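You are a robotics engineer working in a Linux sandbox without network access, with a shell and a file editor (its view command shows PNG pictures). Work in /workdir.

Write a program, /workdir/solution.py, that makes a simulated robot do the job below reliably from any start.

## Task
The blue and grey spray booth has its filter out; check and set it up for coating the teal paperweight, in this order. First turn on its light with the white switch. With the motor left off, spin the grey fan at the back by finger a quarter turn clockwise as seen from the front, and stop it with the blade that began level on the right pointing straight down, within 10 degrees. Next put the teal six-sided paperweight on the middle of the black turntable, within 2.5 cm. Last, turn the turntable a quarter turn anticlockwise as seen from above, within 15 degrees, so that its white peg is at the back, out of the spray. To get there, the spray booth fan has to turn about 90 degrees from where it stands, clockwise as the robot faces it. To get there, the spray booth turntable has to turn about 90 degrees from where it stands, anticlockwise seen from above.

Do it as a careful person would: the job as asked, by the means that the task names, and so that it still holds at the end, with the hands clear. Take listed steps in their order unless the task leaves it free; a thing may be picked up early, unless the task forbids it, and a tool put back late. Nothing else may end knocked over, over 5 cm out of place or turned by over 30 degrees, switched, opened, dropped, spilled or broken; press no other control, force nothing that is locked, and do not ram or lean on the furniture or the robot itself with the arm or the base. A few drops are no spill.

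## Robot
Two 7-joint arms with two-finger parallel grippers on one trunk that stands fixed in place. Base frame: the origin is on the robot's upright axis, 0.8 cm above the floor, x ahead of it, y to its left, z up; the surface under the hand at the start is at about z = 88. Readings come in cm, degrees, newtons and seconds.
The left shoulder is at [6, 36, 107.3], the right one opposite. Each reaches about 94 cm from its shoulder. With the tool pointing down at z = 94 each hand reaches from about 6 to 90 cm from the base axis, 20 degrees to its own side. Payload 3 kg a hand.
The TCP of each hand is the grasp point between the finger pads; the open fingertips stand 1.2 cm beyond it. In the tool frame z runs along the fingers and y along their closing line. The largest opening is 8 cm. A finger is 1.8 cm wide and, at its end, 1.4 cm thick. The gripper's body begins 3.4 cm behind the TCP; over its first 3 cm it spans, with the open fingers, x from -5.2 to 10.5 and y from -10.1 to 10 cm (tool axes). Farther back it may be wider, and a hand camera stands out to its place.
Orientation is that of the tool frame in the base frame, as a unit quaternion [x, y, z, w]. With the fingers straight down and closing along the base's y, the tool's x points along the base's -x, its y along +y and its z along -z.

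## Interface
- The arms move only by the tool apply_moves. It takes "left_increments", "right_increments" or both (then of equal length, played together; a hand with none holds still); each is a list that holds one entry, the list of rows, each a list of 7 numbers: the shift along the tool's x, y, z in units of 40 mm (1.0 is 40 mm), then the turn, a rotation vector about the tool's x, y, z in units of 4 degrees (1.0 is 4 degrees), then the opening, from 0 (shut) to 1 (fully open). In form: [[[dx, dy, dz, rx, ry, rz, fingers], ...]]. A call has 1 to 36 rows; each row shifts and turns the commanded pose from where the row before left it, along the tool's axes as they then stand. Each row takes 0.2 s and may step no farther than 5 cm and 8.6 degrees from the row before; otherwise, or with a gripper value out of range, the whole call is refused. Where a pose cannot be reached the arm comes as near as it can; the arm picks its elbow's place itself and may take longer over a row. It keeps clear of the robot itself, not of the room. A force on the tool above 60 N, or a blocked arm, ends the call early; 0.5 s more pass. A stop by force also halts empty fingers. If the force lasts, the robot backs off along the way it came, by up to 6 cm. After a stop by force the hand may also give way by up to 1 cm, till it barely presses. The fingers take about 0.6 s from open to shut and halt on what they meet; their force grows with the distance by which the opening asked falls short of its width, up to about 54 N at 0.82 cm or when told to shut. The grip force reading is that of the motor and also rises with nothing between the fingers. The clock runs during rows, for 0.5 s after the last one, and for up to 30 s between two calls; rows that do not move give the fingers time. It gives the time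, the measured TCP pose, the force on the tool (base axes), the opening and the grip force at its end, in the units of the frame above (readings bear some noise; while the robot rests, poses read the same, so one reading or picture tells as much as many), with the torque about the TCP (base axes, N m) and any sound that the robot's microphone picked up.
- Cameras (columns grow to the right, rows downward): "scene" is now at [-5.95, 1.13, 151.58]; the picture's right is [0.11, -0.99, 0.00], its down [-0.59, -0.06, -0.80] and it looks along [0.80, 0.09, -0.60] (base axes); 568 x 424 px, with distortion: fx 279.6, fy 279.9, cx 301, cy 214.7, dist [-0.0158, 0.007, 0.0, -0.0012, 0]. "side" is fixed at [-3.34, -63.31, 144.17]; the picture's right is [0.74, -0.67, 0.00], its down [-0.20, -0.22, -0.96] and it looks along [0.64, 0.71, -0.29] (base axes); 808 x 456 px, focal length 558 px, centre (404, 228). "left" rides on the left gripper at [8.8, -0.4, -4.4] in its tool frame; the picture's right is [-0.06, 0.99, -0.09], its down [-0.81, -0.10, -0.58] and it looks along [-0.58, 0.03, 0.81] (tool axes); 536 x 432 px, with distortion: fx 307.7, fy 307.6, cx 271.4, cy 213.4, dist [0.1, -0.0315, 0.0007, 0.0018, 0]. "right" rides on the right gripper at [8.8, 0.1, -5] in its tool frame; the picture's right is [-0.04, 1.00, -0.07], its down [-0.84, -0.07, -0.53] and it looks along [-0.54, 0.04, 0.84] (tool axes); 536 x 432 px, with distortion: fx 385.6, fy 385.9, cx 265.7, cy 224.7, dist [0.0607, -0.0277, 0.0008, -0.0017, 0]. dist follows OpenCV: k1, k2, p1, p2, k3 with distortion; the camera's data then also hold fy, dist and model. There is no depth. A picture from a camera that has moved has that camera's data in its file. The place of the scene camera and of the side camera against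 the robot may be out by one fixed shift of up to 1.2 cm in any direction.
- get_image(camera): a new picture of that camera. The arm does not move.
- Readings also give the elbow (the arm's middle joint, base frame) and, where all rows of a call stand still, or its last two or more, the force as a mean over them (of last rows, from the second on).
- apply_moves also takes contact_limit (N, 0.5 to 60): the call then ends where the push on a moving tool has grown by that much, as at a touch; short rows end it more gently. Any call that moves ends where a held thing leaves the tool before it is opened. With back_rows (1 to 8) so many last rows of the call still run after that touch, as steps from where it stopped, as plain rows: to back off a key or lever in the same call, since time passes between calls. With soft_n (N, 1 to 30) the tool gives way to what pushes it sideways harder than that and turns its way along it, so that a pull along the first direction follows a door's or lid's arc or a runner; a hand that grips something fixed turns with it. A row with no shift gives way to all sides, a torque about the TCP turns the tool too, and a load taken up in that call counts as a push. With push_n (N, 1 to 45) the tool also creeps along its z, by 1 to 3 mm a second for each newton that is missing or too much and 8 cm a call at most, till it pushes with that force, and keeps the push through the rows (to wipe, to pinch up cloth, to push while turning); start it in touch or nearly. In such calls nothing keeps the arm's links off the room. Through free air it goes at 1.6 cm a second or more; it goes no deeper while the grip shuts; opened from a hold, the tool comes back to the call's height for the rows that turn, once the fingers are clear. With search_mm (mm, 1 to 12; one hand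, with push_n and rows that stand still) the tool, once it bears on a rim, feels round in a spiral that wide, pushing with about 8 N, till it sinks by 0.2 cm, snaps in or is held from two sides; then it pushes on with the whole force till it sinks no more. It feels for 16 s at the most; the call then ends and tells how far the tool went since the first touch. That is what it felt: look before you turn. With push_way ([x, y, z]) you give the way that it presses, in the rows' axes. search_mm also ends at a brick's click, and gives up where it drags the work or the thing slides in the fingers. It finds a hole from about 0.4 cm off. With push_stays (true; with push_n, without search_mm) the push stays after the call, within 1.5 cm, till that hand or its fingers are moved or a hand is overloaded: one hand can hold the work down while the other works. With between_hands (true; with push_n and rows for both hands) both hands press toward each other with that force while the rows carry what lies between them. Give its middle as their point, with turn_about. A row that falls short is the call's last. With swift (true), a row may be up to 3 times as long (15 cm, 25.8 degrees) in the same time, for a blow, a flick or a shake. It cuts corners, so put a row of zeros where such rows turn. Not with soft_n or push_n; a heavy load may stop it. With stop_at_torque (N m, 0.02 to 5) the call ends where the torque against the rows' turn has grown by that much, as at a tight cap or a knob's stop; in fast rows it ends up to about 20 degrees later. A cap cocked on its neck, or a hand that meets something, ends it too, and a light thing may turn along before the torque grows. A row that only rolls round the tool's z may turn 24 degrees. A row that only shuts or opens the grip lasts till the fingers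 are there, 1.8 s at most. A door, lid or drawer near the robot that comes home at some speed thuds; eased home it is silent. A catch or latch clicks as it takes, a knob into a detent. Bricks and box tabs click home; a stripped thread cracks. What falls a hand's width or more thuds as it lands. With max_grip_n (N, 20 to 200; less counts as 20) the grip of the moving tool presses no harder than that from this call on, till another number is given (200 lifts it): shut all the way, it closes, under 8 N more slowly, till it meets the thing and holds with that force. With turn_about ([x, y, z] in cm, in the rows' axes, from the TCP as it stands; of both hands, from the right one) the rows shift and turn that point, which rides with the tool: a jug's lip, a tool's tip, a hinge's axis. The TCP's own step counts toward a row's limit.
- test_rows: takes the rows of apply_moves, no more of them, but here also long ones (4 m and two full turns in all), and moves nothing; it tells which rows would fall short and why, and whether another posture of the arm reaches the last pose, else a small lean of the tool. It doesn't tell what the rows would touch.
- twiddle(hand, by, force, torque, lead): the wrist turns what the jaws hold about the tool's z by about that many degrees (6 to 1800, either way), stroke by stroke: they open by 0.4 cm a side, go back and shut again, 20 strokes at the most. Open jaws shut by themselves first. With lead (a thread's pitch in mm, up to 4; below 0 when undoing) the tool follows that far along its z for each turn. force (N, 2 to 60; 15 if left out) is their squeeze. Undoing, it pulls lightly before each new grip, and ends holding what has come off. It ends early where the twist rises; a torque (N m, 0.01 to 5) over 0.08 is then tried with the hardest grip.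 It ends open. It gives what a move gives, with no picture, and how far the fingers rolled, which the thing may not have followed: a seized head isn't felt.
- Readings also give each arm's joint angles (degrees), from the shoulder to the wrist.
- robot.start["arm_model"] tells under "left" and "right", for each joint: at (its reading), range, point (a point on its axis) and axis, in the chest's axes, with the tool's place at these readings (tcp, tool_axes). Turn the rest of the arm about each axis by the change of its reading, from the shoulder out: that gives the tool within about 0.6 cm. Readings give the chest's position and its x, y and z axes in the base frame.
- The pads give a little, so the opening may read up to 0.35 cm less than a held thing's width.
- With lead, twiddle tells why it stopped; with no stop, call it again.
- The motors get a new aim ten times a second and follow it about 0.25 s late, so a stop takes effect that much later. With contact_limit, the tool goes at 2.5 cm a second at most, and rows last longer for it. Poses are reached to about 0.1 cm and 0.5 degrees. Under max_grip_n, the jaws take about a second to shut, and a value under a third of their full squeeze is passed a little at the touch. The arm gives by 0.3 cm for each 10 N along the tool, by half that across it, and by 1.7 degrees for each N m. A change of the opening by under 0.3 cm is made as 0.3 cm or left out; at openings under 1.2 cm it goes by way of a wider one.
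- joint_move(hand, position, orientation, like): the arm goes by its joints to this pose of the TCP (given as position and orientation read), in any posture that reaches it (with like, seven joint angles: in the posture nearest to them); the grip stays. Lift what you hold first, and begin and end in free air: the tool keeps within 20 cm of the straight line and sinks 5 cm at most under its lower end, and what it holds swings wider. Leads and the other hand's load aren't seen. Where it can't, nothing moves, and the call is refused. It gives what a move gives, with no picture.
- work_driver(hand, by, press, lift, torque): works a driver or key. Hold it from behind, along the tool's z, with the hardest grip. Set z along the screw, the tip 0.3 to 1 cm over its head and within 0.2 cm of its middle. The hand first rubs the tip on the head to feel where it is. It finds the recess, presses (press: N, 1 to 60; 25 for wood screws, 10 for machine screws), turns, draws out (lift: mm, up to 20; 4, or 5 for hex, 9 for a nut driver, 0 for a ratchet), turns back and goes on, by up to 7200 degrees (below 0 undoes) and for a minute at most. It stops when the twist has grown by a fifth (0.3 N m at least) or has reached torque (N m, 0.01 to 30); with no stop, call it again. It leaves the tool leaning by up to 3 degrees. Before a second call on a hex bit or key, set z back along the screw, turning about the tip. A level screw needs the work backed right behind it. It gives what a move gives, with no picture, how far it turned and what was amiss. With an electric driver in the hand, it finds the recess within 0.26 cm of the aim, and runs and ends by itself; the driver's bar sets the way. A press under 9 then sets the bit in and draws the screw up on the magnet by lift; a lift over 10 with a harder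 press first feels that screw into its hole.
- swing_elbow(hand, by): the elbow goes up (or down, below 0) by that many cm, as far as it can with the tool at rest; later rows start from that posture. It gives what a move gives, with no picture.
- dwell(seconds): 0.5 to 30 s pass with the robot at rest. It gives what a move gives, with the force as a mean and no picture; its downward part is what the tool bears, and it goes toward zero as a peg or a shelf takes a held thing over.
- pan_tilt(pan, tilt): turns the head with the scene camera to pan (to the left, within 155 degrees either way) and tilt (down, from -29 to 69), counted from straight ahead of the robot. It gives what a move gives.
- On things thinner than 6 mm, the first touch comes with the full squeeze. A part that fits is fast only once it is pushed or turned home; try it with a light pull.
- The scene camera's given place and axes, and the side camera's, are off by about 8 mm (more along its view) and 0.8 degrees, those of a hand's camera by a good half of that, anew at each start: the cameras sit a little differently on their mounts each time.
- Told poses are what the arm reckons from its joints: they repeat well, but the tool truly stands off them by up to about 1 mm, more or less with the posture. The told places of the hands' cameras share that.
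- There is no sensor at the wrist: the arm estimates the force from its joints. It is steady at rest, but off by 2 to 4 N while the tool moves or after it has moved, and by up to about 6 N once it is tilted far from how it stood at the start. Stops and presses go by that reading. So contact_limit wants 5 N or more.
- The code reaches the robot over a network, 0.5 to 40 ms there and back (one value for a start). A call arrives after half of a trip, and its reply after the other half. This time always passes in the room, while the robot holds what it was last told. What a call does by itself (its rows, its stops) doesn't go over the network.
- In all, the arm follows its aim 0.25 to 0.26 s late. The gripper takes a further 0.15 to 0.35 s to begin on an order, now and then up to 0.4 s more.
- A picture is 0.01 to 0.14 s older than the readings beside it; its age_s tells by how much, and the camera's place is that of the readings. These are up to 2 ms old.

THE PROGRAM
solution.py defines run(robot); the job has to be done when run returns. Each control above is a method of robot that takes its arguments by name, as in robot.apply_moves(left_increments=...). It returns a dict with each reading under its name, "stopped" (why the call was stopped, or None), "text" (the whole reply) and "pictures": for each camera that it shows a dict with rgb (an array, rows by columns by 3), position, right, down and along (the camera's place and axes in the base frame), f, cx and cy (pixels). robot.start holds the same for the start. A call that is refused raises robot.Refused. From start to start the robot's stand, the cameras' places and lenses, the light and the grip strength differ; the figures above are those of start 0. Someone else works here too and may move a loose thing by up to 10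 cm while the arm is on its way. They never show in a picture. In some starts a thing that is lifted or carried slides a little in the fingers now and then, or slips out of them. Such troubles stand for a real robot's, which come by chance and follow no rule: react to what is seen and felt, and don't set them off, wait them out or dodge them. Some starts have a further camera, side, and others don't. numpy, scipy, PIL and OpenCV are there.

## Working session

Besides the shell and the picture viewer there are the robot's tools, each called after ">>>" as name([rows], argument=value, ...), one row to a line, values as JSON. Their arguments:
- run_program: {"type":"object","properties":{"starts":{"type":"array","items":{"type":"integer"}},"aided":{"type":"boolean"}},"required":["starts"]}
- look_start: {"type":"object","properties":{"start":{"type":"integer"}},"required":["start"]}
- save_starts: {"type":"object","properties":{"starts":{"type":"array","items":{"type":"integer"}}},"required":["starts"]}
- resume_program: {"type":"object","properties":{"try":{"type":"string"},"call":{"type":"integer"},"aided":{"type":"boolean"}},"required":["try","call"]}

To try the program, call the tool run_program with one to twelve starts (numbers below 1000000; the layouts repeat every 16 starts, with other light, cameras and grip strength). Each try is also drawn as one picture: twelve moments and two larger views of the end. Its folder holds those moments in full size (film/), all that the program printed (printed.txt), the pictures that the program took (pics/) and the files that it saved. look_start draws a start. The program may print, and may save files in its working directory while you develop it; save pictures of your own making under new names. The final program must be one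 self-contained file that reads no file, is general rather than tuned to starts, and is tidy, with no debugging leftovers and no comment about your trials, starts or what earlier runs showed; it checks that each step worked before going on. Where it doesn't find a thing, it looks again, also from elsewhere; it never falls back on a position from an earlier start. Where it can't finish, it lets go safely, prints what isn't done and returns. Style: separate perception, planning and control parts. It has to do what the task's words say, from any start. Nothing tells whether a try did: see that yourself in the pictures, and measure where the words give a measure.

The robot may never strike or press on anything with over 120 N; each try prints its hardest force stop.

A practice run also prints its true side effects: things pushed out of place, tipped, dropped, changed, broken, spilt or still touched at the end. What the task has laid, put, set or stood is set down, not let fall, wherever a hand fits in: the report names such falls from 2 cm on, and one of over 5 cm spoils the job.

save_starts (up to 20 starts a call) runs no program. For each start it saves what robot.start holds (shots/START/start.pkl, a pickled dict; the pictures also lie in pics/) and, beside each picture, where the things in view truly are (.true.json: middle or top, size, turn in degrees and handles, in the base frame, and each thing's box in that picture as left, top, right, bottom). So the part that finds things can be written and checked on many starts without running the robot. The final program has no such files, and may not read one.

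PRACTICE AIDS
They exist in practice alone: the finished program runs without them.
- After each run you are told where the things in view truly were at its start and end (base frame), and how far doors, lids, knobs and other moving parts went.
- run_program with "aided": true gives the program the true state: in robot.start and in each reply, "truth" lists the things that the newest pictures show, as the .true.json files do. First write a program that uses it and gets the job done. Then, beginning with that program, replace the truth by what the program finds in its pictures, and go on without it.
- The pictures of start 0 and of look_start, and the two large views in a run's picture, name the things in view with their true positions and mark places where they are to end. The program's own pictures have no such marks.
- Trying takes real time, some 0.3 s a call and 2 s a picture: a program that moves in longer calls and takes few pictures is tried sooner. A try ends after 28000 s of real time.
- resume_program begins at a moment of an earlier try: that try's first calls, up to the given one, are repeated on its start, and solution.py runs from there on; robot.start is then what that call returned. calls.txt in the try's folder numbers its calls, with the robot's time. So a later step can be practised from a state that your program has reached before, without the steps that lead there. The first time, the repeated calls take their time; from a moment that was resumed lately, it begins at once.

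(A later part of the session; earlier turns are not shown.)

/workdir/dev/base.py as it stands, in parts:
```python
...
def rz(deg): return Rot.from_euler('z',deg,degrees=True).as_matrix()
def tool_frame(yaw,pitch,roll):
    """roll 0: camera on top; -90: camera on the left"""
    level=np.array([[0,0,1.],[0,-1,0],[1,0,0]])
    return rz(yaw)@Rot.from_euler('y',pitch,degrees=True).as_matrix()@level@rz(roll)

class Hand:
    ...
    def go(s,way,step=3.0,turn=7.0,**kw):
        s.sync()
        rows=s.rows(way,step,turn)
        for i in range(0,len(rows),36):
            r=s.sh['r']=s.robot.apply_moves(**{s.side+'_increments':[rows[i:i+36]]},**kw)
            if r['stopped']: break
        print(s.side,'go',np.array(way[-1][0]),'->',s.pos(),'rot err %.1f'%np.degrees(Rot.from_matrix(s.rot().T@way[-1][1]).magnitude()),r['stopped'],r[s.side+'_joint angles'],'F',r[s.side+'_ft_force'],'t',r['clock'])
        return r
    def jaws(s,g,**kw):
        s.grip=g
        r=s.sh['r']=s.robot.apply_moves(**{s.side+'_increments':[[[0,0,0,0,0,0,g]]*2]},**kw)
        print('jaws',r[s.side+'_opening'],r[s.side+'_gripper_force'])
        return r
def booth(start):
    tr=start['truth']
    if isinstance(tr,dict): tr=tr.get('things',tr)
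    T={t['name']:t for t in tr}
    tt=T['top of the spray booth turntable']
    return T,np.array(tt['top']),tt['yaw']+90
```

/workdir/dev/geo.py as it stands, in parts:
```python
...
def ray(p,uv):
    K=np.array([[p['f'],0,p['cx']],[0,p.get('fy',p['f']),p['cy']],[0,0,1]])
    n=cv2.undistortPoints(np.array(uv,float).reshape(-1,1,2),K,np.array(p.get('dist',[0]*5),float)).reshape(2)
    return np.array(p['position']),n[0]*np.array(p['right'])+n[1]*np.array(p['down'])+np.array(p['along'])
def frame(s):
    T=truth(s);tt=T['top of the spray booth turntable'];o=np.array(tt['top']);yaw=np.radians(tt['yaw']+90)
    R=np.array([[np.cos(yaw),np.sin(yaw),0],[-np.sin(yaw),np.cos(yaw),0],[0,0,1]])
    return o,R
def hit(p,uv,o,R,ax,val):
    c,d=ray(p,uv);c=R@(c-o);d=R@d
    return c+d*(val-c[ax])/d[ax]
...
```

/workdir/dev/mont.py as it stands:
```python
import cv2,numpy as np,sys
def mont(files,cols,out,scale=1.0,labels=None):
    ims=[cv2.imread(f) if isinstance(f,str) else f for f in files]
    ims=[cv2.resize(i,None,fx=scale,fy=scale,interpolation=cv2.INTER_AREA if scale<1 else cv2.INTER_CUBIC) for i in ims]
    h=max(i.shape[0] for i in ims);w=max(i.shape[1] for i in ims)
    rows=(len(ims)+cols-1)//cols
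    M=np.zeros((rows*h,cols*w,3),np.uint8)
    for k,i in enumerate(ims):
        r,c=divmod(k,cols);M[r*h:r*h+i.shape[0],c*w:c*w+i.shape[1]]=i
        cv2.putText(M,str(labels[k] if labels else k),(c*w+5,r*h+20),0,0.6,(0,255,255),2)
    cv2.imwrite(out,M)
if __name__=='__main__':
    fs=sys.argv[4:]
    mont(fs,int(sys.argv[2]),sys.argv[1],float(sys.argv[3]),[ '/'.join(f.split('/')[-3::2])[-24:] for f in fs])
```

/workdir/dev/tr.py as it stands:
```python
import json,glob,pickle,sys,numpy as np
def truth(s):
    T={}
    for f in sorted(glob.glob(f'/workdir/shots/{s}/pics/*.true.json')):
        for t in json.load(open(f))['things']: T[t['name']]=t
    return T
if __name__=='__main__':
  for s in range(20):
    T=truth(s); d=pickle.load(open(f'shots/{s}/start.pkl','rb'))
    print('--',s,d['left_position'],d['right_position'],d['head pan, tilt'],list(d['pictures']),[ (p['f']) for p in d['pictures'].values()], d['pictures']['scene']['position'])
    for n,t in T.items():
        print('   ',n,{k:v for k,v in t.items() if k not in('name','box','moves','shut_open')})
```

>>> run_program(starts=[0], aided=true)

```text
start 0: the program ran to its end; ended at 26 s after 29 calls; force stops 0; side effects: none; picture: runs/002_start0/film.png
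truly, at the start (base frame, cm): spray booth light switch middle [58.5, -17.6, 126.3], turned to -0.0 degrees (shut 0.0, open 24.0); spray booth fan middle [87.6, 0.6, 107.6], turned to -0.0 degrees (shut 0.0, open 360.0); dull resin paperweight middle [41.9, 0.5, 90.4], turned 91.0 degrees; top of the spray booth turntable top [65.2, 0.1, 90.5], turned -89.0 degrees; spray booth turntable middle [65.2, 0.0, 90.0], turned to 0.0 degrees (shut 0.0, open 360.0); spray booth fan switch middle [58.4, -12.7, 126.3], turned to -0.0 degrees (shut 0.0, open 24.0); can of gold spray paint button middle [43.5, 31.0, 106.3], slid to -0.0 (shut 0.0, open 0.3); can of clear sealer button middle [60.4, 28.7, 106.3], slid to -0.0 (shut 0.0, open 0.3)
truly, at the end (base frame, cm): spray booth light switch middle [58.5, -17.6, 126.3], turned to -0.0 degrees (shut 0.0, open 24.0); spray booth fan middle [87.6, 0.6, 107.6], turned to -0.0 degrees (shut 0.0, open 360.0); dull resin paperweight middle [41.9, 0.5, 90.4], turned 91.0 degrees; top of the spray booth turntable top [65.2, 0.1, 90.5], turned -89.0 degrees; spray booth turntable middle [65.2, 0.0, 90.0], turned to 0.0 degrees (shut 0.0, open 360.0); spray booth fan switch middle [58.4, -12.7, 126.3], turned to -0.0 degrees (shut 0.0, open 24.0); can of clear sealer button middle [60.4, 28.7, 106.3], slid to -0.0 (shut 0.0, open 0.3); can of clear sealer middle [60.4, 28.7, 96.6], turned -57.0 degrees; can of gold spray paint button middle [43.5, 31.0, 106.3], slid to -0.0 (shut 0.0, open 0.3); can of gold spray paint middle [43.5, 31.0, 96.6], turned -104.0 degrees; machine counter acrylics drawer middle [55.9, 24.2, 73.1], slid to 0.0 (shut 0.0, open 38.9); paint bottle middle [92.2, -26.0, 93.0], turned -48.0 degrees
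truly, parts that move: spray booth light switch turns from 0 (shut) to 24 (open) degrees: -0 at the start, -0 to -0 on the way, -0 at the end; spray booth fan turns from 0 (shut) to 360 (open) degrees: -0 at the start, -0 to -0 on the way, -0 at the end; spray booth turntable turns from 0 (shut) to 360 (open) degrees: 0 at the start, 0 to 0 on the way, 0 at the end; spray booth fan switch turns from 0 (shut) to 24 (open) degrees: -0 at the start, -0 to -0 on the way, -0 at the end; can of gold spray paint button slides from 0 (shut) to 3 (open) mm: -0 at the start, -0 to -0 on the way, -0 at the end; can of clear sealer button slides from 0 (shut) to 3 (open) mm: -0 at the start, -0 to -0 on the way, -0 at the end; machine counter acrylics drawer slides from 0 (shut) to 389 (open) mm: 0 at the start, 0 to 0 on the way, 0 at the end
 2.9, 111.5, 32.0]
left_elbow: [3.9, 35.5, 139.89]
right_position: [32.99, -22.04, 138.03]
right_orientation: [0.705, 0.704, 0.061, 0.061]
right_ft_force: [0.4, -0.3, -0.4]
right_torque: [0.22, 0.04, 0.01]
right_opening: 8.0
right_gripper_force: 0.1
right_joint angles: [-15.0, -47.7, 20.5, 111.3, 15.4, 103.8, 95.7]
right_elbow: [-10.81, -28.48, 134.32]
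right joints allow a turn about the tool's z of: [100.0, -360.0]
chest position: [0.01, -0.0, 107.3]
chest axes: [[1.0, 0.0, 0.0], [0.0, 1.0, 0.0001], [0.0, -0.0001, 1.0]]
head pan, tilt: [6.2, 36.8] ['stopped', 'text', 'clock', 'left_position', 'left_orientation', 'left_ft_force', 'left_torque', 'left_opening', 'left_gripper_force', 'left_joint angles', 'left_elbow', 'right_position', 'right_orientation', 'right_ft_force', 'right_torque', 'right_opening', 'right_gripper_force', 'right_joint angles', 'right_elbow', "right joints allow a turn about the tool's z of", 'chest position', 'chest axes', 'head pan, tilt', 'truth', 'pictures'] []
jaws 0.0 41.7
right go [ 45.5  -17.25 127.5 ] -> [ 45.48 -17.25 127.61] rot err 0.6 None [-14.7, -58.6, 43.7, 156.7, 33.2, 5.9, 94.4] F [-1.1, 1.4, -1.4] t 7.2
right go [ 45.46 -15.25 110.5 ] -> [ 45.42 -15.25 110.46] rot err 0.1 None [-30.3, -71.7, 68.8, 165.1, 153.1, 46.1, -7.7] F [0.5, 2.5, -0.1] t 10.0
right go [ 60.29  -4.99 107.5 ] -> [ 50.82 -11.61 109.28] rot err 7.6 None [-45.2, -84.8, 82.9, 155.3, 163.7, 49.7, 3.5] F [0.0, 2.0, -0.1] t 11.5
right go [ 65.15   3.1  107.5 ] -> [ 51.2  -11.35 109.2 ] rot err 18.7 None [-46.1, -87.7, 84.0, 154.5, 164.0, 49.6, 6.4] F [0.4, 2.0, -0.8] t 12.5
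right go [ 65.44 -13.9  107.5 ] -> [ 51.56 -11.4  109.27] rot err 7.3 None [-46.7, -85.3, 83.4, 153.9, 163.9, 49.3, 4.0] F [0.4, 2.5, -0.7] t 13.2
right go [ 75.25  -2.73 107.5 ] -> [ 75.21  -2.66 107.44] rot err 0.4 None [-95.3, -75.2, 104.2, 83.8, 140.4, -3.9, 23.7] F [-0.1, 3.0, -0.6] t 15.6
right go [ 45.26  -3.25 107.5 ] -> [ 45.28  -3.46 107.34] rot err 0.4 None [-40.6, -75.3, 95.0, 132.5, 145.3, -7.9, 28.3] F [0.0, 2.8, -0.6] t 18.4
right go [ 43.2   -0.28 110.5 ] -> [ 43.2   -0.18 110.51] rot err 0.3 None [-39.8, -68.6, 90.9, 124.7, 155.8, -16.7, 100.3] F [0.7, 2.4, -0.9] t 21.5
right go [ 39.2   -0.35 100.5 ] -> [ 39.3   -0.36 100.44] rot err 0.3 None [-57.3, -24.8, 115.6, 119.9, 154.2, -32.0, 83.3] F [-0.2, 1.3, -0.9] t 23.3
right go [ 60.2    0.01 102.5 ] -> [ 60.17  -0.04 102.54] rot err 0.5 None [-100.3, -35.6, 137.8, 92.5, 151.5, -27.1, 71.7] F [-0.4, 1.4, -1.3] t 25.6
```

```bash
cd /workdir; ls runs/002_start0 runs/002_start0/pics; cat runs/002_start0/calls.txt | cut -c1-200; head -c 600 runs/002_start0/printed.txt; python3 dev/mont.py dev/m1.png 3 1 runs/002_start0/pics/*right.png
```

```text
runs/002_start0:
calls.txt
film
film.png
pics
printed.txt
solution.py

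runs/002_start0/pics:
000_left.json
000_left.png
000_right.json
000_right.png
000_scene.json
000_scene.png
000_side.json
000_side.png
005_right.json
005_right.png
006_side.json
006_side.png
008_right.json
008_right.png
009_side.json
009_side.png
010_scene.json
010_scene.png
012_right.json
012_right.png
014_right.json
014_right.png
016_right.json
016_right.png
019_right.json
019_right.png
023_right.json
023_right.png
024_side.json
024_side.png
026_right.json
026_right.png
027_side.json
027_side.png
028_scene.json
028_scene.png
030_right.json
030_right.png
031_side.json
031_side.png
032_scene.json
032_scene.png
1 3.2 s apply_moves
2 4.9 s apply_moves
3 7.2 s apply_moves
4 7.3 s get_image
5 7.3 s get_image
6 10.0 s apply_moves
7 10.0 s get_image
8 10.1 s get_image
9 10.1 s get_image
10 11.5 s apply_moves
11 11.5 s get_image
12 12.5 s apply_moves
13 12.5 s get_image
14 13.2 s apply_moves
15 13.3 s get_image
16 15.6 s apply_moves
17 15.7 s get_image
18 18.4 s apply_moves
19 21.5 s apply_moves
20 21.5 s get_image
21 21.6 s get_image
22 23.3 s apply_moves
23 23.4 s get_image
24 23.4 s get_image
25 23.4 s get_image
26 25.6 s apply_moves
27 25.6 s get_image
28 25.6 s get_image
29 25.7 s get_image
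<class 'list'> [{'name': 'spray booth light switch', 'centre': [58.5, -17.6, 126.3], 'handles': [[58.0, -17.6, 127.0]], 'moves': 'turns', 'axis': [-0.02, 1.0, 0.0], 'pivot': [58.8, -17.6, 126.3], 'now': -0.0, 'shut_open': [0.0, 24.0]}, {'name': 'spray booth fan', 'centre': [87.6, 0.6, 107.6], 'moves': 'turns', 'ax
right go [ 33 -22 138] -> [ 32.99 -22.04 138.03] rot err 0.1 None [-15.0, -47.7, 20.5, 111.3, 15.4, 103.8, 95.7] F [0.4, -0.3, -0.4] t 3.2
clock: 3.2
left_position: [38.88, 13.13, 140.96]
left_orientation: [0.0, 1.0, -0.001, 0.0]
left_ft_force: [0.7, -0.4, 0.4]
left_torque: [0.05, 0.
```

View /workdir/runs/002_start0/film.png

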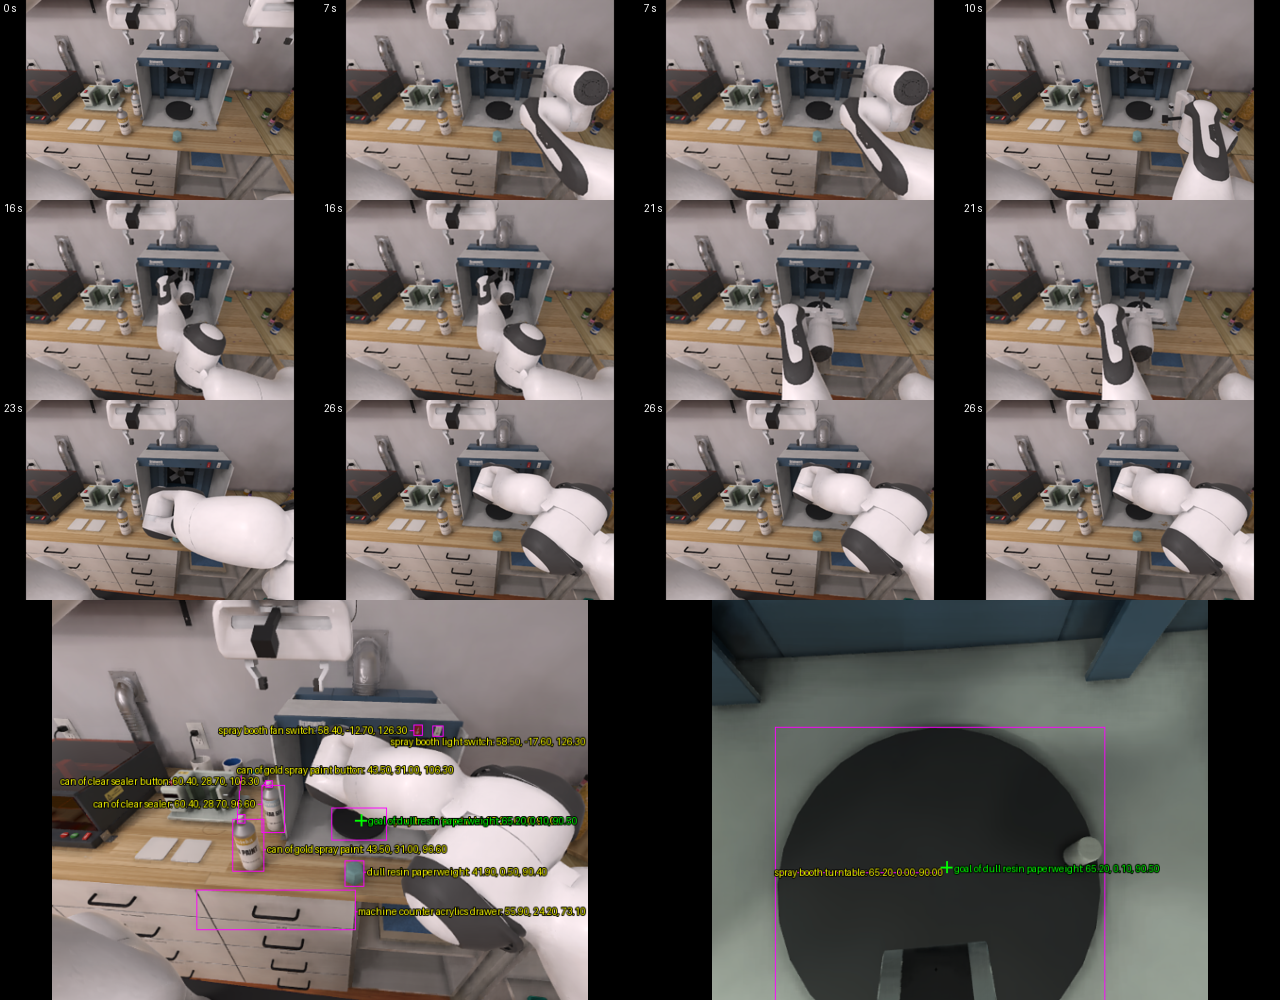

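View /workdir/dev/m1.png

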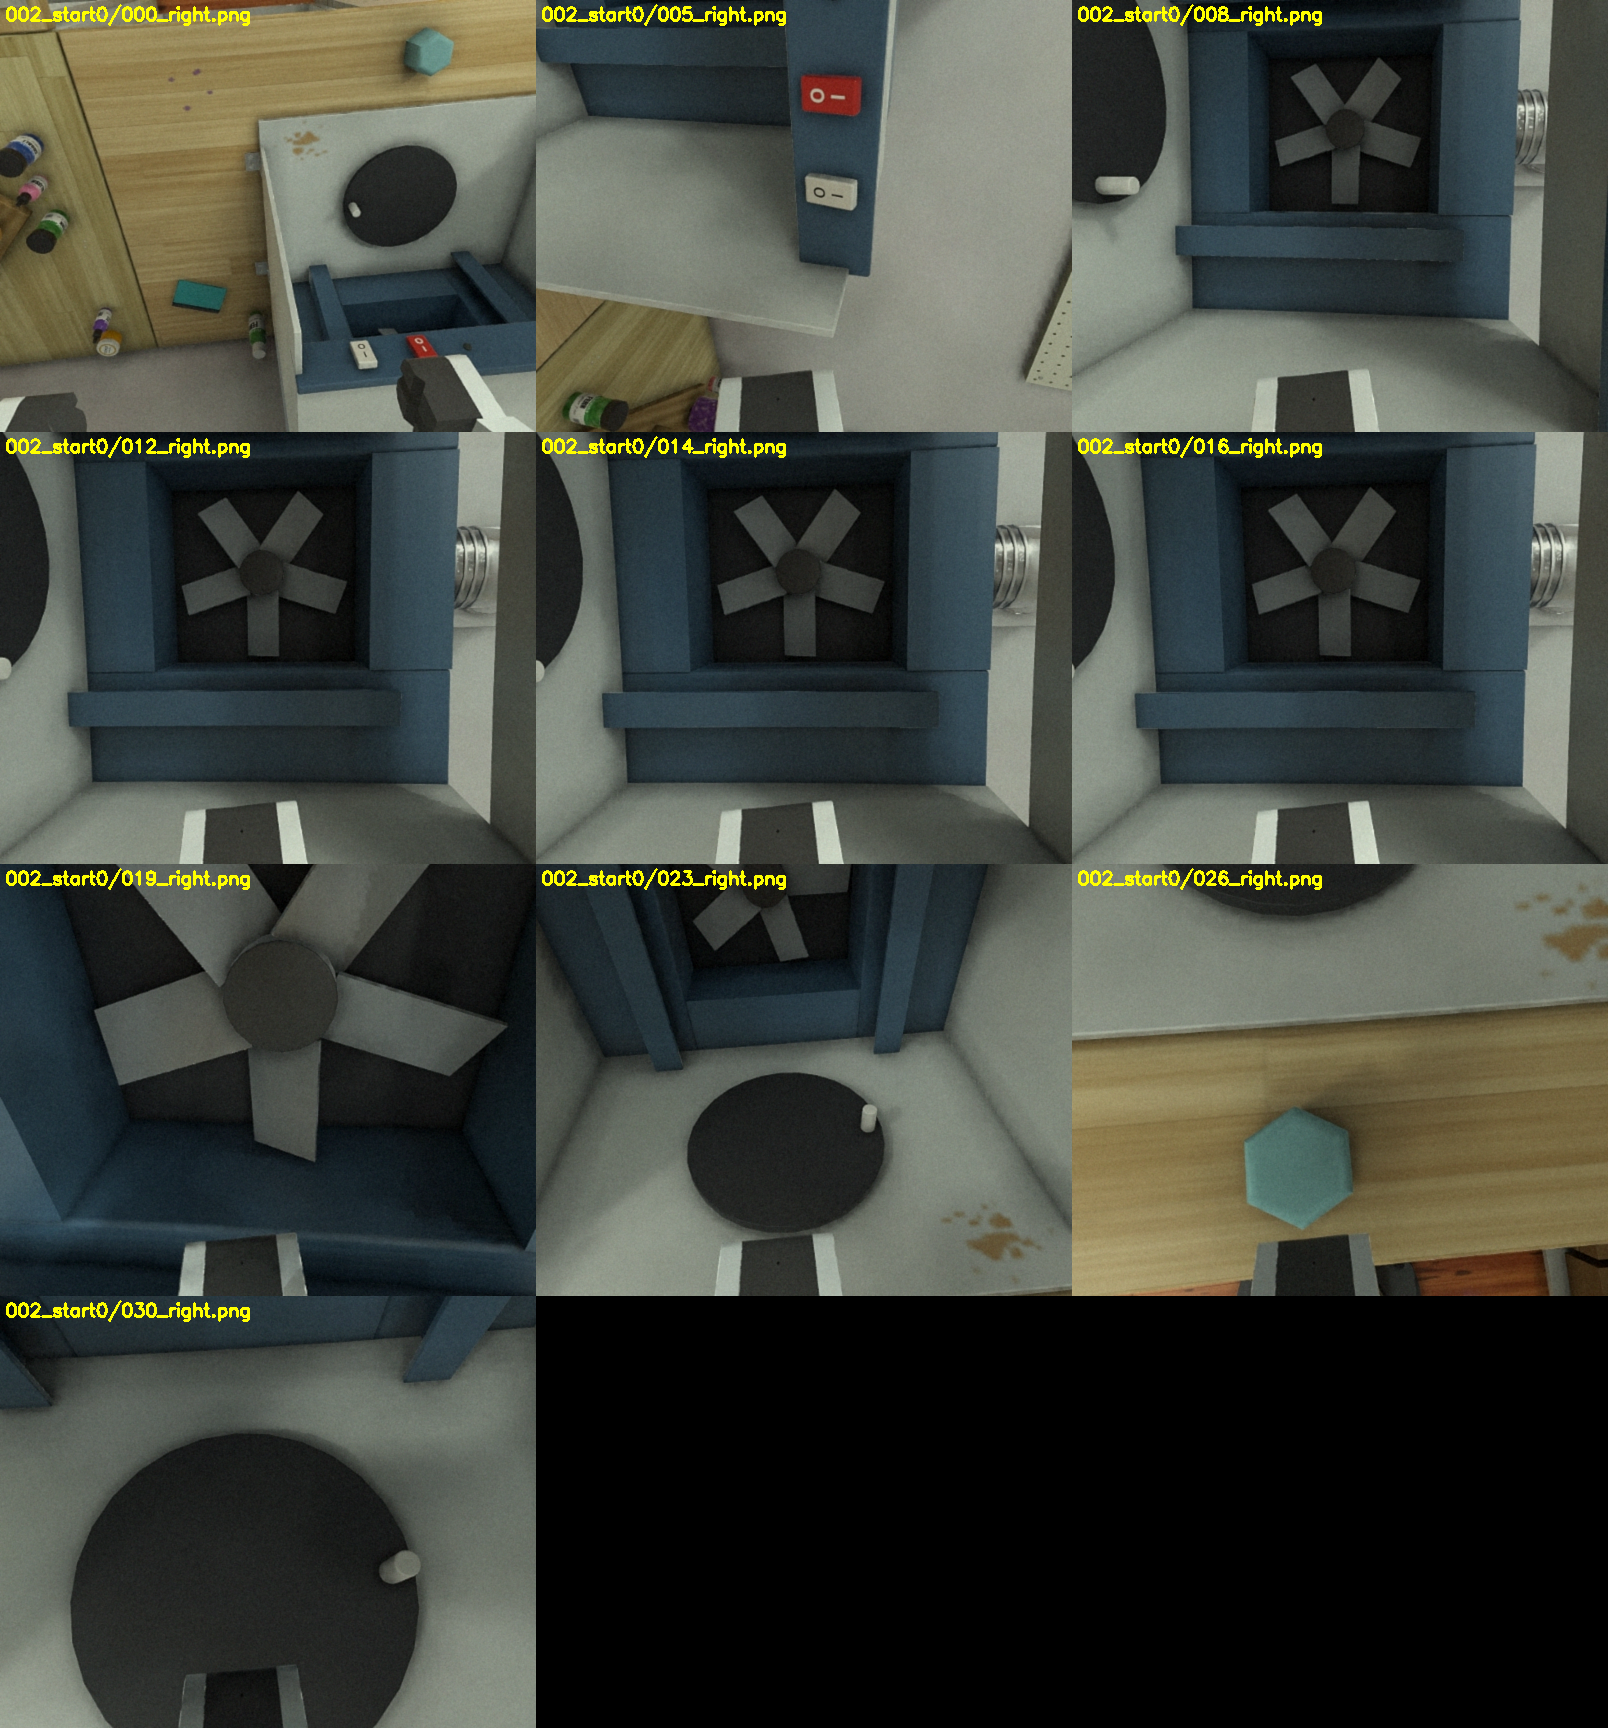

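```bash
cd /workdir; cat > dev/tri.py <<'E'
from geo import *
from scipy.optimize import least_squares
from scipy.spatial.transform import Rotation as Rot
o,R=frame(0)
off={0:(0,0),5:(536,0),8:(1072,0),12:(0,432),19:(0,864),23:(536,864),26:(1072,864),30:(0,1296)}
P={k:json.load(open(f'/workdir/runs/002_start0/pics/{k:03d}_right.json')) for k in off}
obs=dict(hub={8:(1345,130),12:(261,572),19:(280,995)},
 fBR={8:(1250,211),12:(155,670),19:(63,1220),23:(859,987),0:(335,303)},fTR={8:(1438,213),12:(370,668),19:(527,1245)},
 fBL={8:(1248,32),12:(146,461),23:(687,1001),0:(463,295)},
 bBR={8:(1269,210),12:(176,661),19:(130,1121),23:(848,960)},bTR={12:(357,660),19:(463,1130)},
 b0cw={8:(1332,203),12:(248,655),19:(255,1141)},b0ccw={8:(1358,204),12:(279,656),19:(315,1161)},
 b72ccw={8:(1420,140),12:(347,581),19:(507,1025)},b72cw={8:(1410,167),12:(336,613),19:(450,1076)},
 bm72cw={8:(1275,142),12:(182,586),19:(95,1011),23:(781,961)},bm72ccw={8:(1280,167),12:(189,615),19:(119,1085),23:(808,956)},
 railI={8:(1176,226),12:(69,693),23:(874,1053),30:(404,1382),0:(328,265)},railO={8:(1176,254),12:(71,726),23:(900,1052),30:(451,1379),0:(309,266)},
 wallBR={8:(1192,308),12:(92,781),23:(943,1031)},
 pegtop={8:(1136,186),23:(870,1109),30:(407,1563),0:(356,212)},
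 wsw={5:(831,193),0:(363,353)},rsw={5:(831,96),0:(423,347)},sidetop={5:(835,331),0:(299,372)})
obs['fBR'].pop(0)
def tri(ob,m):
    A=np.zeros((3,3));b=np.zeros(3);L=[]
    for k,uv in ob.items():
        p=P[k];c,d=ray(p,np.array(uv)-off[k]);C=np.array([p['right'],p['down'],p['along']]).T
        c=c+C@m[:3];d=C@Rot.from_rotvec(np.radians(m[3:])).apply(C.T@d);d/=np.linalg.norm(d)
        M=np.eye(3)-np.outer(d,d);A+=M;b+=M@c;L.append((M,c))
    X=np.linalg.solve(A,b)
    return X,np.concatenate([M@(X-c)/np.linalg.norm(X-c)*385 for M,c in L])
f=lambda m:np.concatenate([tri(ob,m)[1] for ob in obs.values()]+[m/0.3])
m=least_squares(f,np.zeros(6)).x;print(m)
for n,ob in obs.items():
    X,r=tri(ob,m);print(n,R@(X-o),np.abs(r).max().round(1))
for n,k,uv,ax,v in [('railtop',12,(400,689),0,14.3),('walltop',12,(447,783),0,18),('fasciaBR',5,(799,262),0,-6.7),('fasciaTR',5,(870,276),0,-6.7),('w1',5,(806,177),0,-7.2),('w2',5,(857,183),0,-7.6),('w3',5,(856,210),0,-7.6),('w4',5,(805,204),0,-7.2),('roofback',12,(491,823),1,-23.3),('floorfront',0,(259,121),2,-1.9),('ttl',30,(70,1610),2,0),('ttr',30,(418,1600),2,0),('ttb',30,(245,1433),2,0),('peg',30,(394,1563),2,3.3),('peg',30,(420,1563),2,3.3),('hub',19,(223,995),0,21),('hub',19,(337,995),0,21)]:
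    print(n,hit(P[k],np.array(uv)-off[k],o,R,ax,v))
E
cd dev; python3 tri.py; cd ..;  python3 dev/mont.py dev/m1.png 2 1 runs/002_start0/pics/{006,009,024,031}_side.png
```

```text
[ 0.31 -0.76  0.56 -0.86  0.23  0.26]
hub [22.91  0.17 16.7 ] 0.8
fBR [ 18.37 -10.5    5.46] 1.1
fTR [ 18.51 -10.39  28.28] 1.1
fBL [17.43 10.56  5.9 ] 2.4
bBR [ 26.73 -10.54   5.35] 1.8
bTR [ 27.1  -10.56  28.39] 1.8
b0cw [23.84 -9.43 14.93] 0.2
b0ccw [22.39 -9.48 18.61] 0.9
b72ccw [22.53 -1.14 26.4 ] 1.2
b72cw [23.94 -4.57 25.32] 1.1
bm72cw [24.1  -1.18  7.03] 0.6
bm72ccw [22.5  -4.64  8.15] 0.8
railI [ 14.09 -12.1   -1.62] 1.4
railO [ 14.21 -15.53  -1.82] 1.2
wallBR [ 18.4  -22.84  -2.07] 0.2
pegtop [ 0.64 -8.32  2.24] 2.6
wsw [ -6.92 -17.42  35.25] 4.6
rsw [ -7.27 -12.49  35.38] 4.2
sidetop [ -9.4  -23.59  36.95] 11.5
railtop [ 14.3  -12.09  29.97]
walltop [ 18.   -22.64  35.94]
fasciaBR [ -6.7  -22.8   33.11]
fasciaTR [ -6.7  -23.11  37.46]
w1 [ -7.2  -16.75  33.9 ]
w2 [ -7.6  -16.65  36.59]
w3 [ -7.6  -18.18  36.6 ]
w4 [ -7.2  -18.36  33.79]
roofback [ 11.17 -23.3   36.94]
floorfront [-15.51 -24.12  -1.9 ]
ttl [-0.45 10.11  0.  ]
ttr [-1.46 -9.05  0.  ]
ttb [ 9.77 -0.07  0.  ]
peg [ 0.15 -6.9   3.3 ]
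peg [ 0.06 -8.16  3.3 ]
hub [21.    0.47 14.07]
hub [21.    0.46 18.89]
```

View /workdir/dev/m1.png

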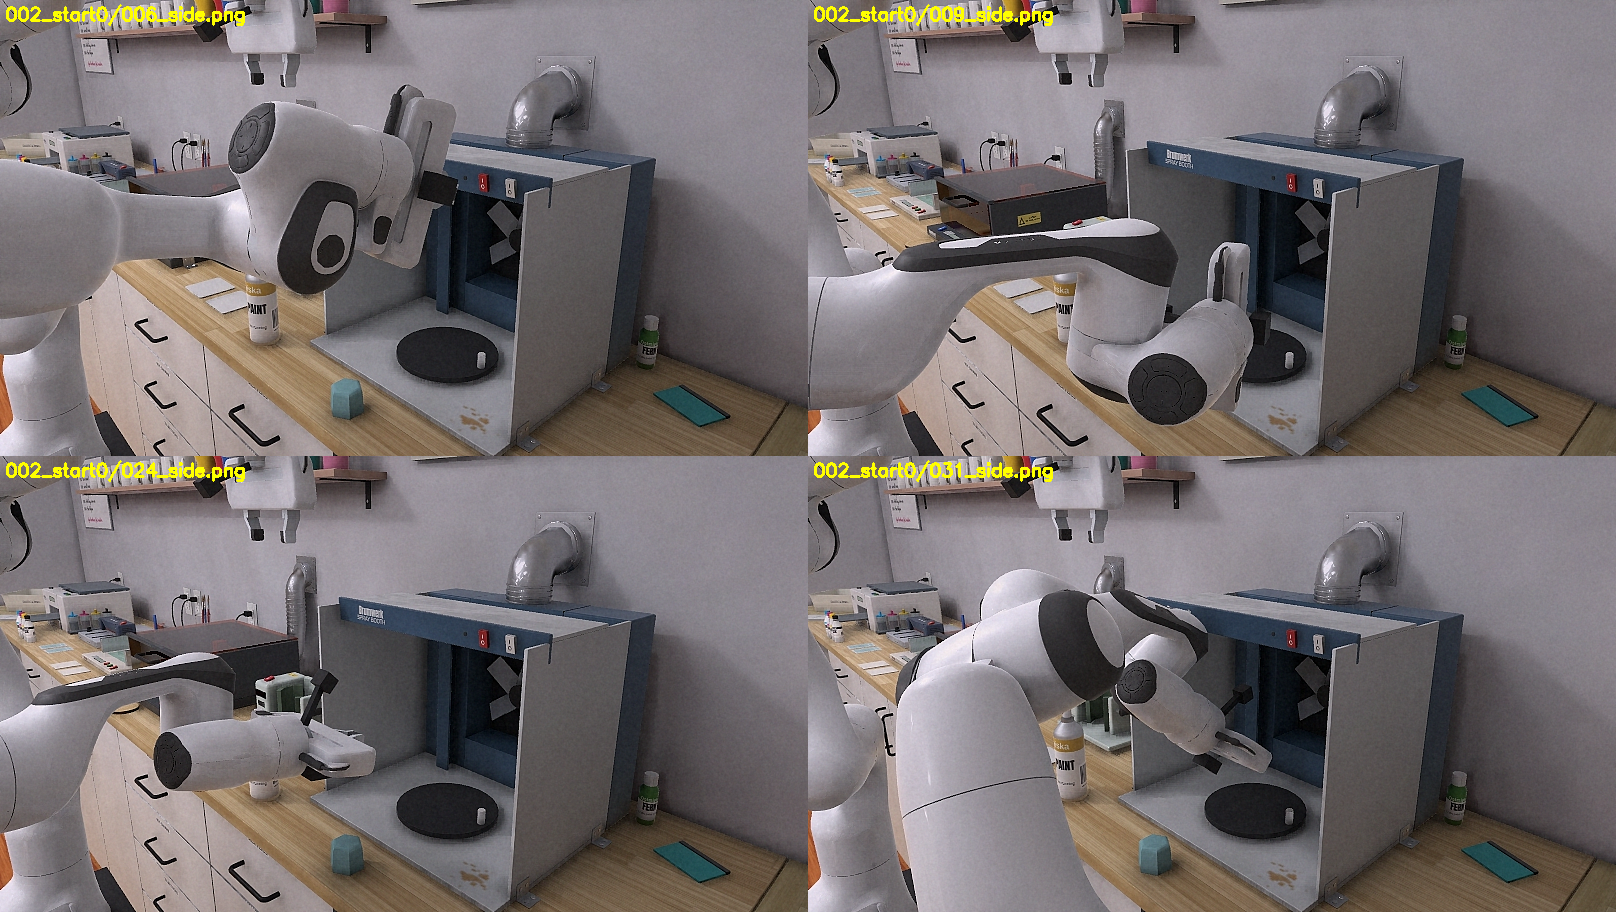

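```bash
cd /workdir; cat > dev/kin.py <<'E'
import numpy as np
from scipy.spatial.transform import Rotation as Rot
def unit(v): return v/np.linalg.norm(v,axis=-1,keepdims=True)
class Arm:
    def __init__(self,start,side):
        m=start['arm_model'][side]; C=np.array(start['chest axes']).T; c=np.array(start['chest position'])
        self.side=side
        self.q0=np.radians(m['at']); self.lo,self.hi=np.radians(m['range']).T
        self.axis=unit(np.array(m['axis'])@C.T); self.point=np.array(m['point'])@C.T+c
        self.tcp=C@m['tcp']+c; self.tool=Rot.from_matrix(C@np.array(m['tool_axes']).T).as_matrix()
        a,p=self.axis,self.point
        self.cross=np.array([np.cross(np.eye(3),x) for x in a])
        strut=a[5]*(1 if side=='right' else -1)
        b=[(1,p[1]+k*a[1],6) for k in(-7,0,7)]+[(1,p[1]+k*a[2],6) for k in(9,16,23)]+[(2,p[2]-4*a[2],5)]
        b+=[(2,p[3]+k*a[3],5.7) for k in(-6,0,6)]
        b+=[(3,p[4]-32*a[4],5.7),(3,p[4]-28*a[4],5.8),(4,p[4]-22*a[4],5.8),(4,p[4]-18*a[4]+5*strut,5),(4,p[4]-13*a[4]+8.2*strut,3.5),(4,p[4]-7*a[4]+9.2*strut,3.5),(4,p[4]+8*strut,5.6),(4,p[4]+4*strut,5.2),(5,p[4],5.2)]
        b+=[(5,p[6]-k*a[6],5.0) for k in(3.5,9,14.5)]
        self.link=np.array([x[0] for x in b]);self.ball=np.array([x[1] for x in b]);self.radius=np.array([x[2] for x in b])
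    def frames(self,q):
        d=q-self.q0;n=len(q)
        R=np.broadcast_to(np.eye(3),(n,3,3));t=np.zeros((n,3));Rs=[];ts=[]
        for i in range(7):
            K=self.cross[i]
            J=np.eye(3)+np.sin(d[:,i,None,None])*K+(1-np.cos(d[:,i,None,None]))*(K@K)
            Rn=R@J
            t=t+(R-Rn)@self.point[i];R=Rn;Rs.append(R);ts.append(t)
        return np.stack(Rs,1),np.stack(ts,1)
    def fk(self,q):
        R,t=self.frames(q)
        p=R[:,6]@self.tcp+t[:,6]
        a=np.einsum('nkij,kj->nki',R,self.axis);o=np.einsum('nkij,kj->nki',R,self.point)+t
        J=np.concatenate([np.cross(a,p[:,None]-o)/30,a],2).transpose(0,2,1)
        return p,R[:,6]@self.tool,J
    def balls(self,q):
        R,t=self.frames(q)
        return np.einsum('nkij,kj->nki',R[:,self.link],self.ball)+t[:,self.link]
    def ik(self,q,p,R,iters=20,lam=0.003):
        q=q.copy()
        for i in range(iters+1):
            P,Q,J=self.fk(q)
            e=np.concatenate([(p-P)/30,Rot.from_matrix(R@Q.transpose(0,2,1)).as_rotvec()],1)
            if i==iters:break
            dq=(J.transpose(0,2,1)@np.linalg.solve(J@J.transpose(0,2,1)+lam*np.eye(6),e[...,None]))[...,0]
            dq*=np.minimum(1,0.5/(np.abs(dq).max(1,keepdims=True)+1e-9))
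            q=np.clip(q+dq,self.lo,self.hi)
        return q,np.linalg.norm(e,axis=1)*30
E
cat > dev/t1.py <<'E'
from geo import *
from kin import *
from base import tool_frame,rz
from mont import mont
st=pickle.load(open('../shots/0/start.pkl','rb'));A=Arm(st,'right');L=Arm(st,'left')
log=[[6.3,-23.2,5.6,88.9,2.4,114.2,12.3],[-15.0,-47.7,20.5,111.3,15.4,103.8,95.7],[-14.7,-58.6,43.7,156.7,33.2,5.9,94.4],[-30.3,-71.7,68.8,165.1,153.1,46.1,-7.7],[-46.7,-85.3,83.4,153.9,163.9,49.3,4.0],[-95.3,-75.2,104.2,83.8,140.4,-3.9,23.7],[-40.6,-75.3,95.0,132.5,145.3,-7.9,28.3],[-39.8,-68.6,90.9,124.7,155.8,-16.7,100.3],[-57.3,-24.8,115.6,119.9,154.2,-32.0,83.3],[-100.3,-35.6,137.8,92.5,151.5,-27.1,71.7]]
log=np.radians(log);P,Q,_=A.fk(log)
for i in range(len(log)-1):
    q=log[i:i+1];rv=Rot.from_matrix(Q[i].T@Q[i+1]).as_rotvec()
    for t in np.linspace(0,1,30): q,e=A.ik(q,P[i]+(P[i+1]-P[i])*t,Q[i]@Rot.from_rotvec(rv*t).as_matrix(),5)
    print(P[i+1],np.degrees(q[0]-log[i+1]),e)
def draw(im,p,arm,q):
    C=np.array([p['right'],p['down'],p['along']])
    for b,r in zip(arm.balls(q[None])[0],arm.radius):
        x=C@(b-p['position'])
        if x[2]>8: cv2.circle(im,(int(p['cx']+p['f']*x[0]/x[2]),int(p['cy']+p['f']*x[1]/x[2])),int(p['f']*r/x[2]),(0,255,0),1)
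ims=[]
for k,i in((6,2),(24,7)):
    im=cv2.imread(f'../runs/002_start0/pics/{k:03d}_side.png');p=json.load(open(f'../runs/002_start0/pics/{k:03d}_side.json'));draw(im,p,A,log[i]);ims.append(im)
for s in (10,6):
    st=pickle.load(open(f'../shots/{s}/start.pkl','rb'));p=st['pictures']['scene'];im=p['rgb'][...,::-1].copy()
    for sd in('left','right'):a=Arm(st,sd);draw(im,p,a,a.q0)
    ims.append(im)
mont(ims,2,'m1.png')
E
cd dev; python3 t1.py
```

```text
[ 32.99 -22.05 138.04] [-0.02 -0.01  0.01 -0.    0.01  0.   -0.01] [0.]
[ 45.51 -17.19 127.62] [-0.   -0.    0.01 -0.    0.02  0.   -0.01] [0.]
[ 45.42 -15.21 110.46] [  51.85   58.4   -67.68    8.9  -162.18  -79.1   100.78] [17.75]
[ 51.57 -11.41 109.22] [  2.09  15.48  -4.1   -1.11   0.1   -4.16 -15.86] [0.24]
[ 75.27  -2.65 107.45] [-0.27  0.54  0.23 -0.54  2.13 -0.39 -2.74] [0.]
[ 45.28  -3.36 107.33] [-0.26  0.26 -1.16 -1.02  6.29 -0.3  -7.39] [0.]
[ 43.25  -0.17 110.55] [-0.19 -1.26 -2.05 -0.82  8.2   0.23 -8.86] [0.08]
[ 39.31  -0.38 100.45] [ 1.41 -1.56 -2.67 -0.42  4.    0.52 -3.81] [0.]
[ 60.21   0.   102.54] [ 1.86 -1.25 -3.72 -0.66  6.08  0.51 -5.05] [0.]
```

View /workdir/dev/m1.png

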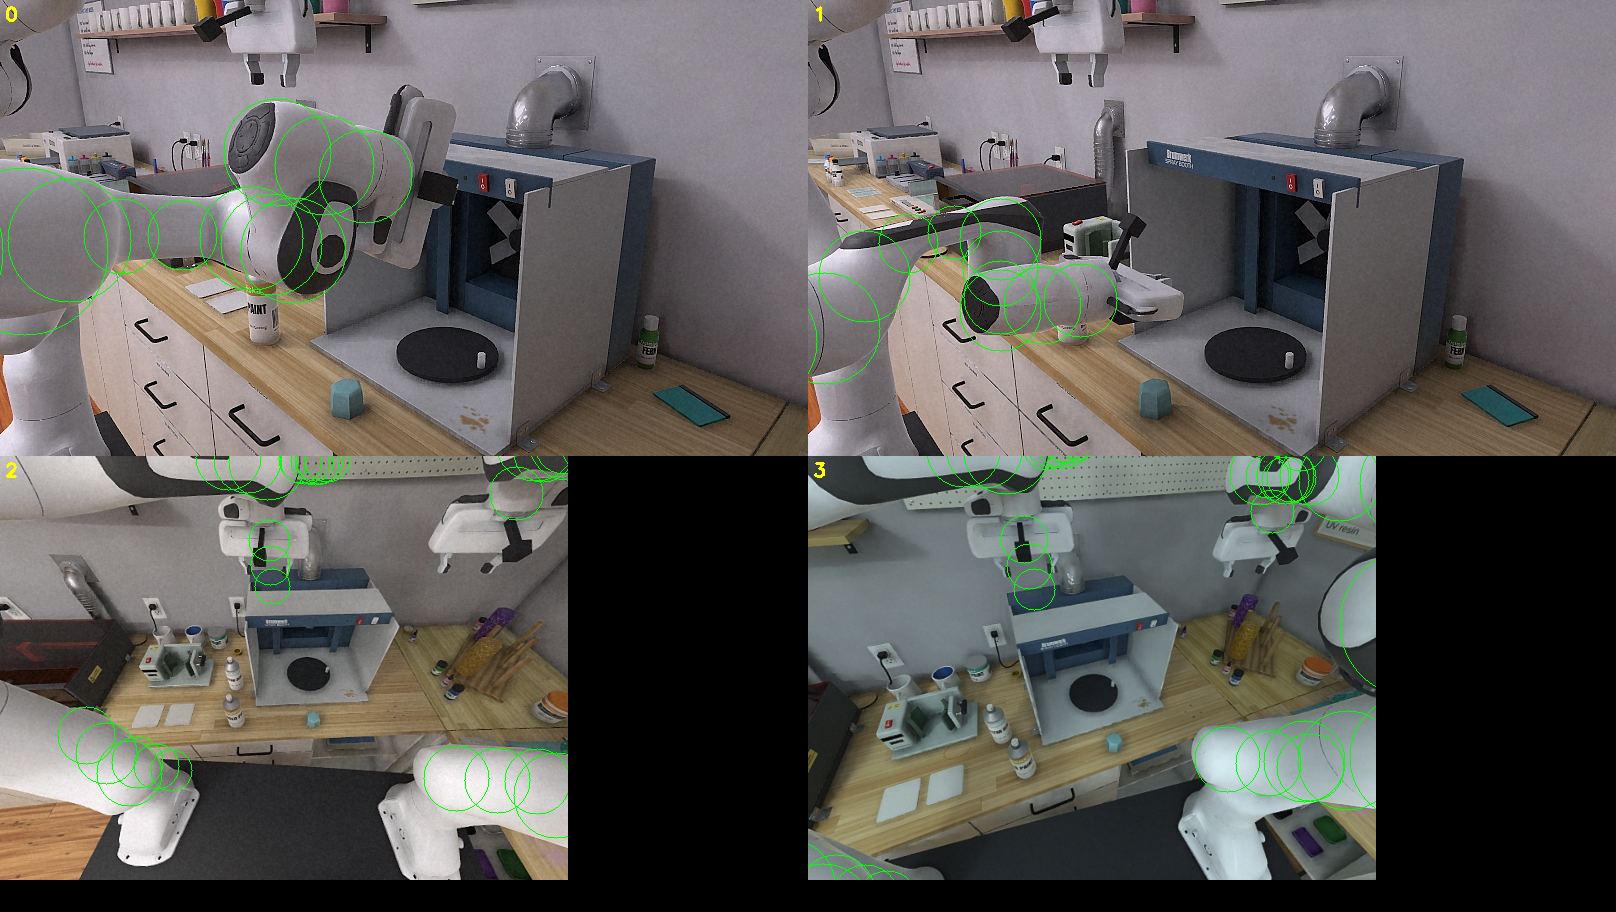

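```bash
cd /workdir; python3 - <<'E'
s=open('dev/kin.py').read()
s=s.replace("strut=a[5]*(1 if side=='right' else -1)","strut=a[5]\n        a=a*np.array([np.sign(a[0,2]),1]*4)[:7,None]")
open('dev/kin.py','w').write(s)
E
cat dev/base.py dev/kin.py > solution.py; cat >> solution.py <<'E'
def run(robot):
    sh={'r':robot.start}
    T,o,yaw=booth(robot.start)
    B=lambda *p:o+rz(yaw)@np.array(p,float)
    h=Hand(robot,'right',sh);A=Arm(robot.start,'right');L=Arm(robot.start,'left')
    r=robot.test_rows(right_increments=[[[1,0,0,0,0,0,1],[-20,0,0,0,0,0,1]]]);print({k:v for k,v in r.items() if k!='truth'})
    def jm(A,q):
        p,R,_=A.fk(np.radians([q]))
        try:
            r=sh['r']=robot.joint_move(hand=A.side,position=p[0].tolist(),orientation=Rot.from_matrix(R[0]).as_quat().tolist(),like=list(q))
            print('jm',q,r[A.side+'_joint angles'],p[0],r[A.side+'_position'],r['clock'],r['stopped'])
        except robot.Refused as e: print('refused',e)
    jm(A,[-20,-40,0,90,0,130,0])
    jm(A,[-30,-40,0,70,-30,140,60])
    robot.get_image(camera='right');robot.get_image(camera='side')
    jm(A,[0,-15,0,90,0,130,-140])
    robot.get_image(camera='right')
    jm(A,[0,-15,0,80,30,150,-160])
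    robot.get_image(camera='right')
    jm(A,[6,-40,6,100,2,110,12])
    robot.pan_tilt(pan=30,tilt=0);robot.get_image(camera='scene');robot.pan_tilt(pan=0,tilt=35)
    h.jaws(0)
    R=tool_frame(yaw,60,180);X=rz(yaw)[:,0]
    edge=R@[-0.9,0,1.2]
    hd=np.array(T['spray booth light switch']['handles'][0])
    h.go([(hd-edge-20*X+[0,8,0],R)]);robot.get_image(camera='right')
    h.go([(hd-edge-2*X,R)]);robot.get_image(camera='right');robot.get_image(camera='side')
    r=h.go([(hd-edge+1.2*X,R)],step=0.15,contact_limit=8);print(r['text']);robot.get_image(camera='right')
    h.go([(hd-edge-2*X,R)]);robot.get_image(camera='right');robot.get_image(camera='scene')
    r=h.go([(hd-edge+1.2*X,R)],step=0.15,contact_limit=8);print(list(r))
    h.go([(hd-edge-20*X+[0,8,0],R)]);robot.get_image(camera='right')
E
```

```text
(no output)
```

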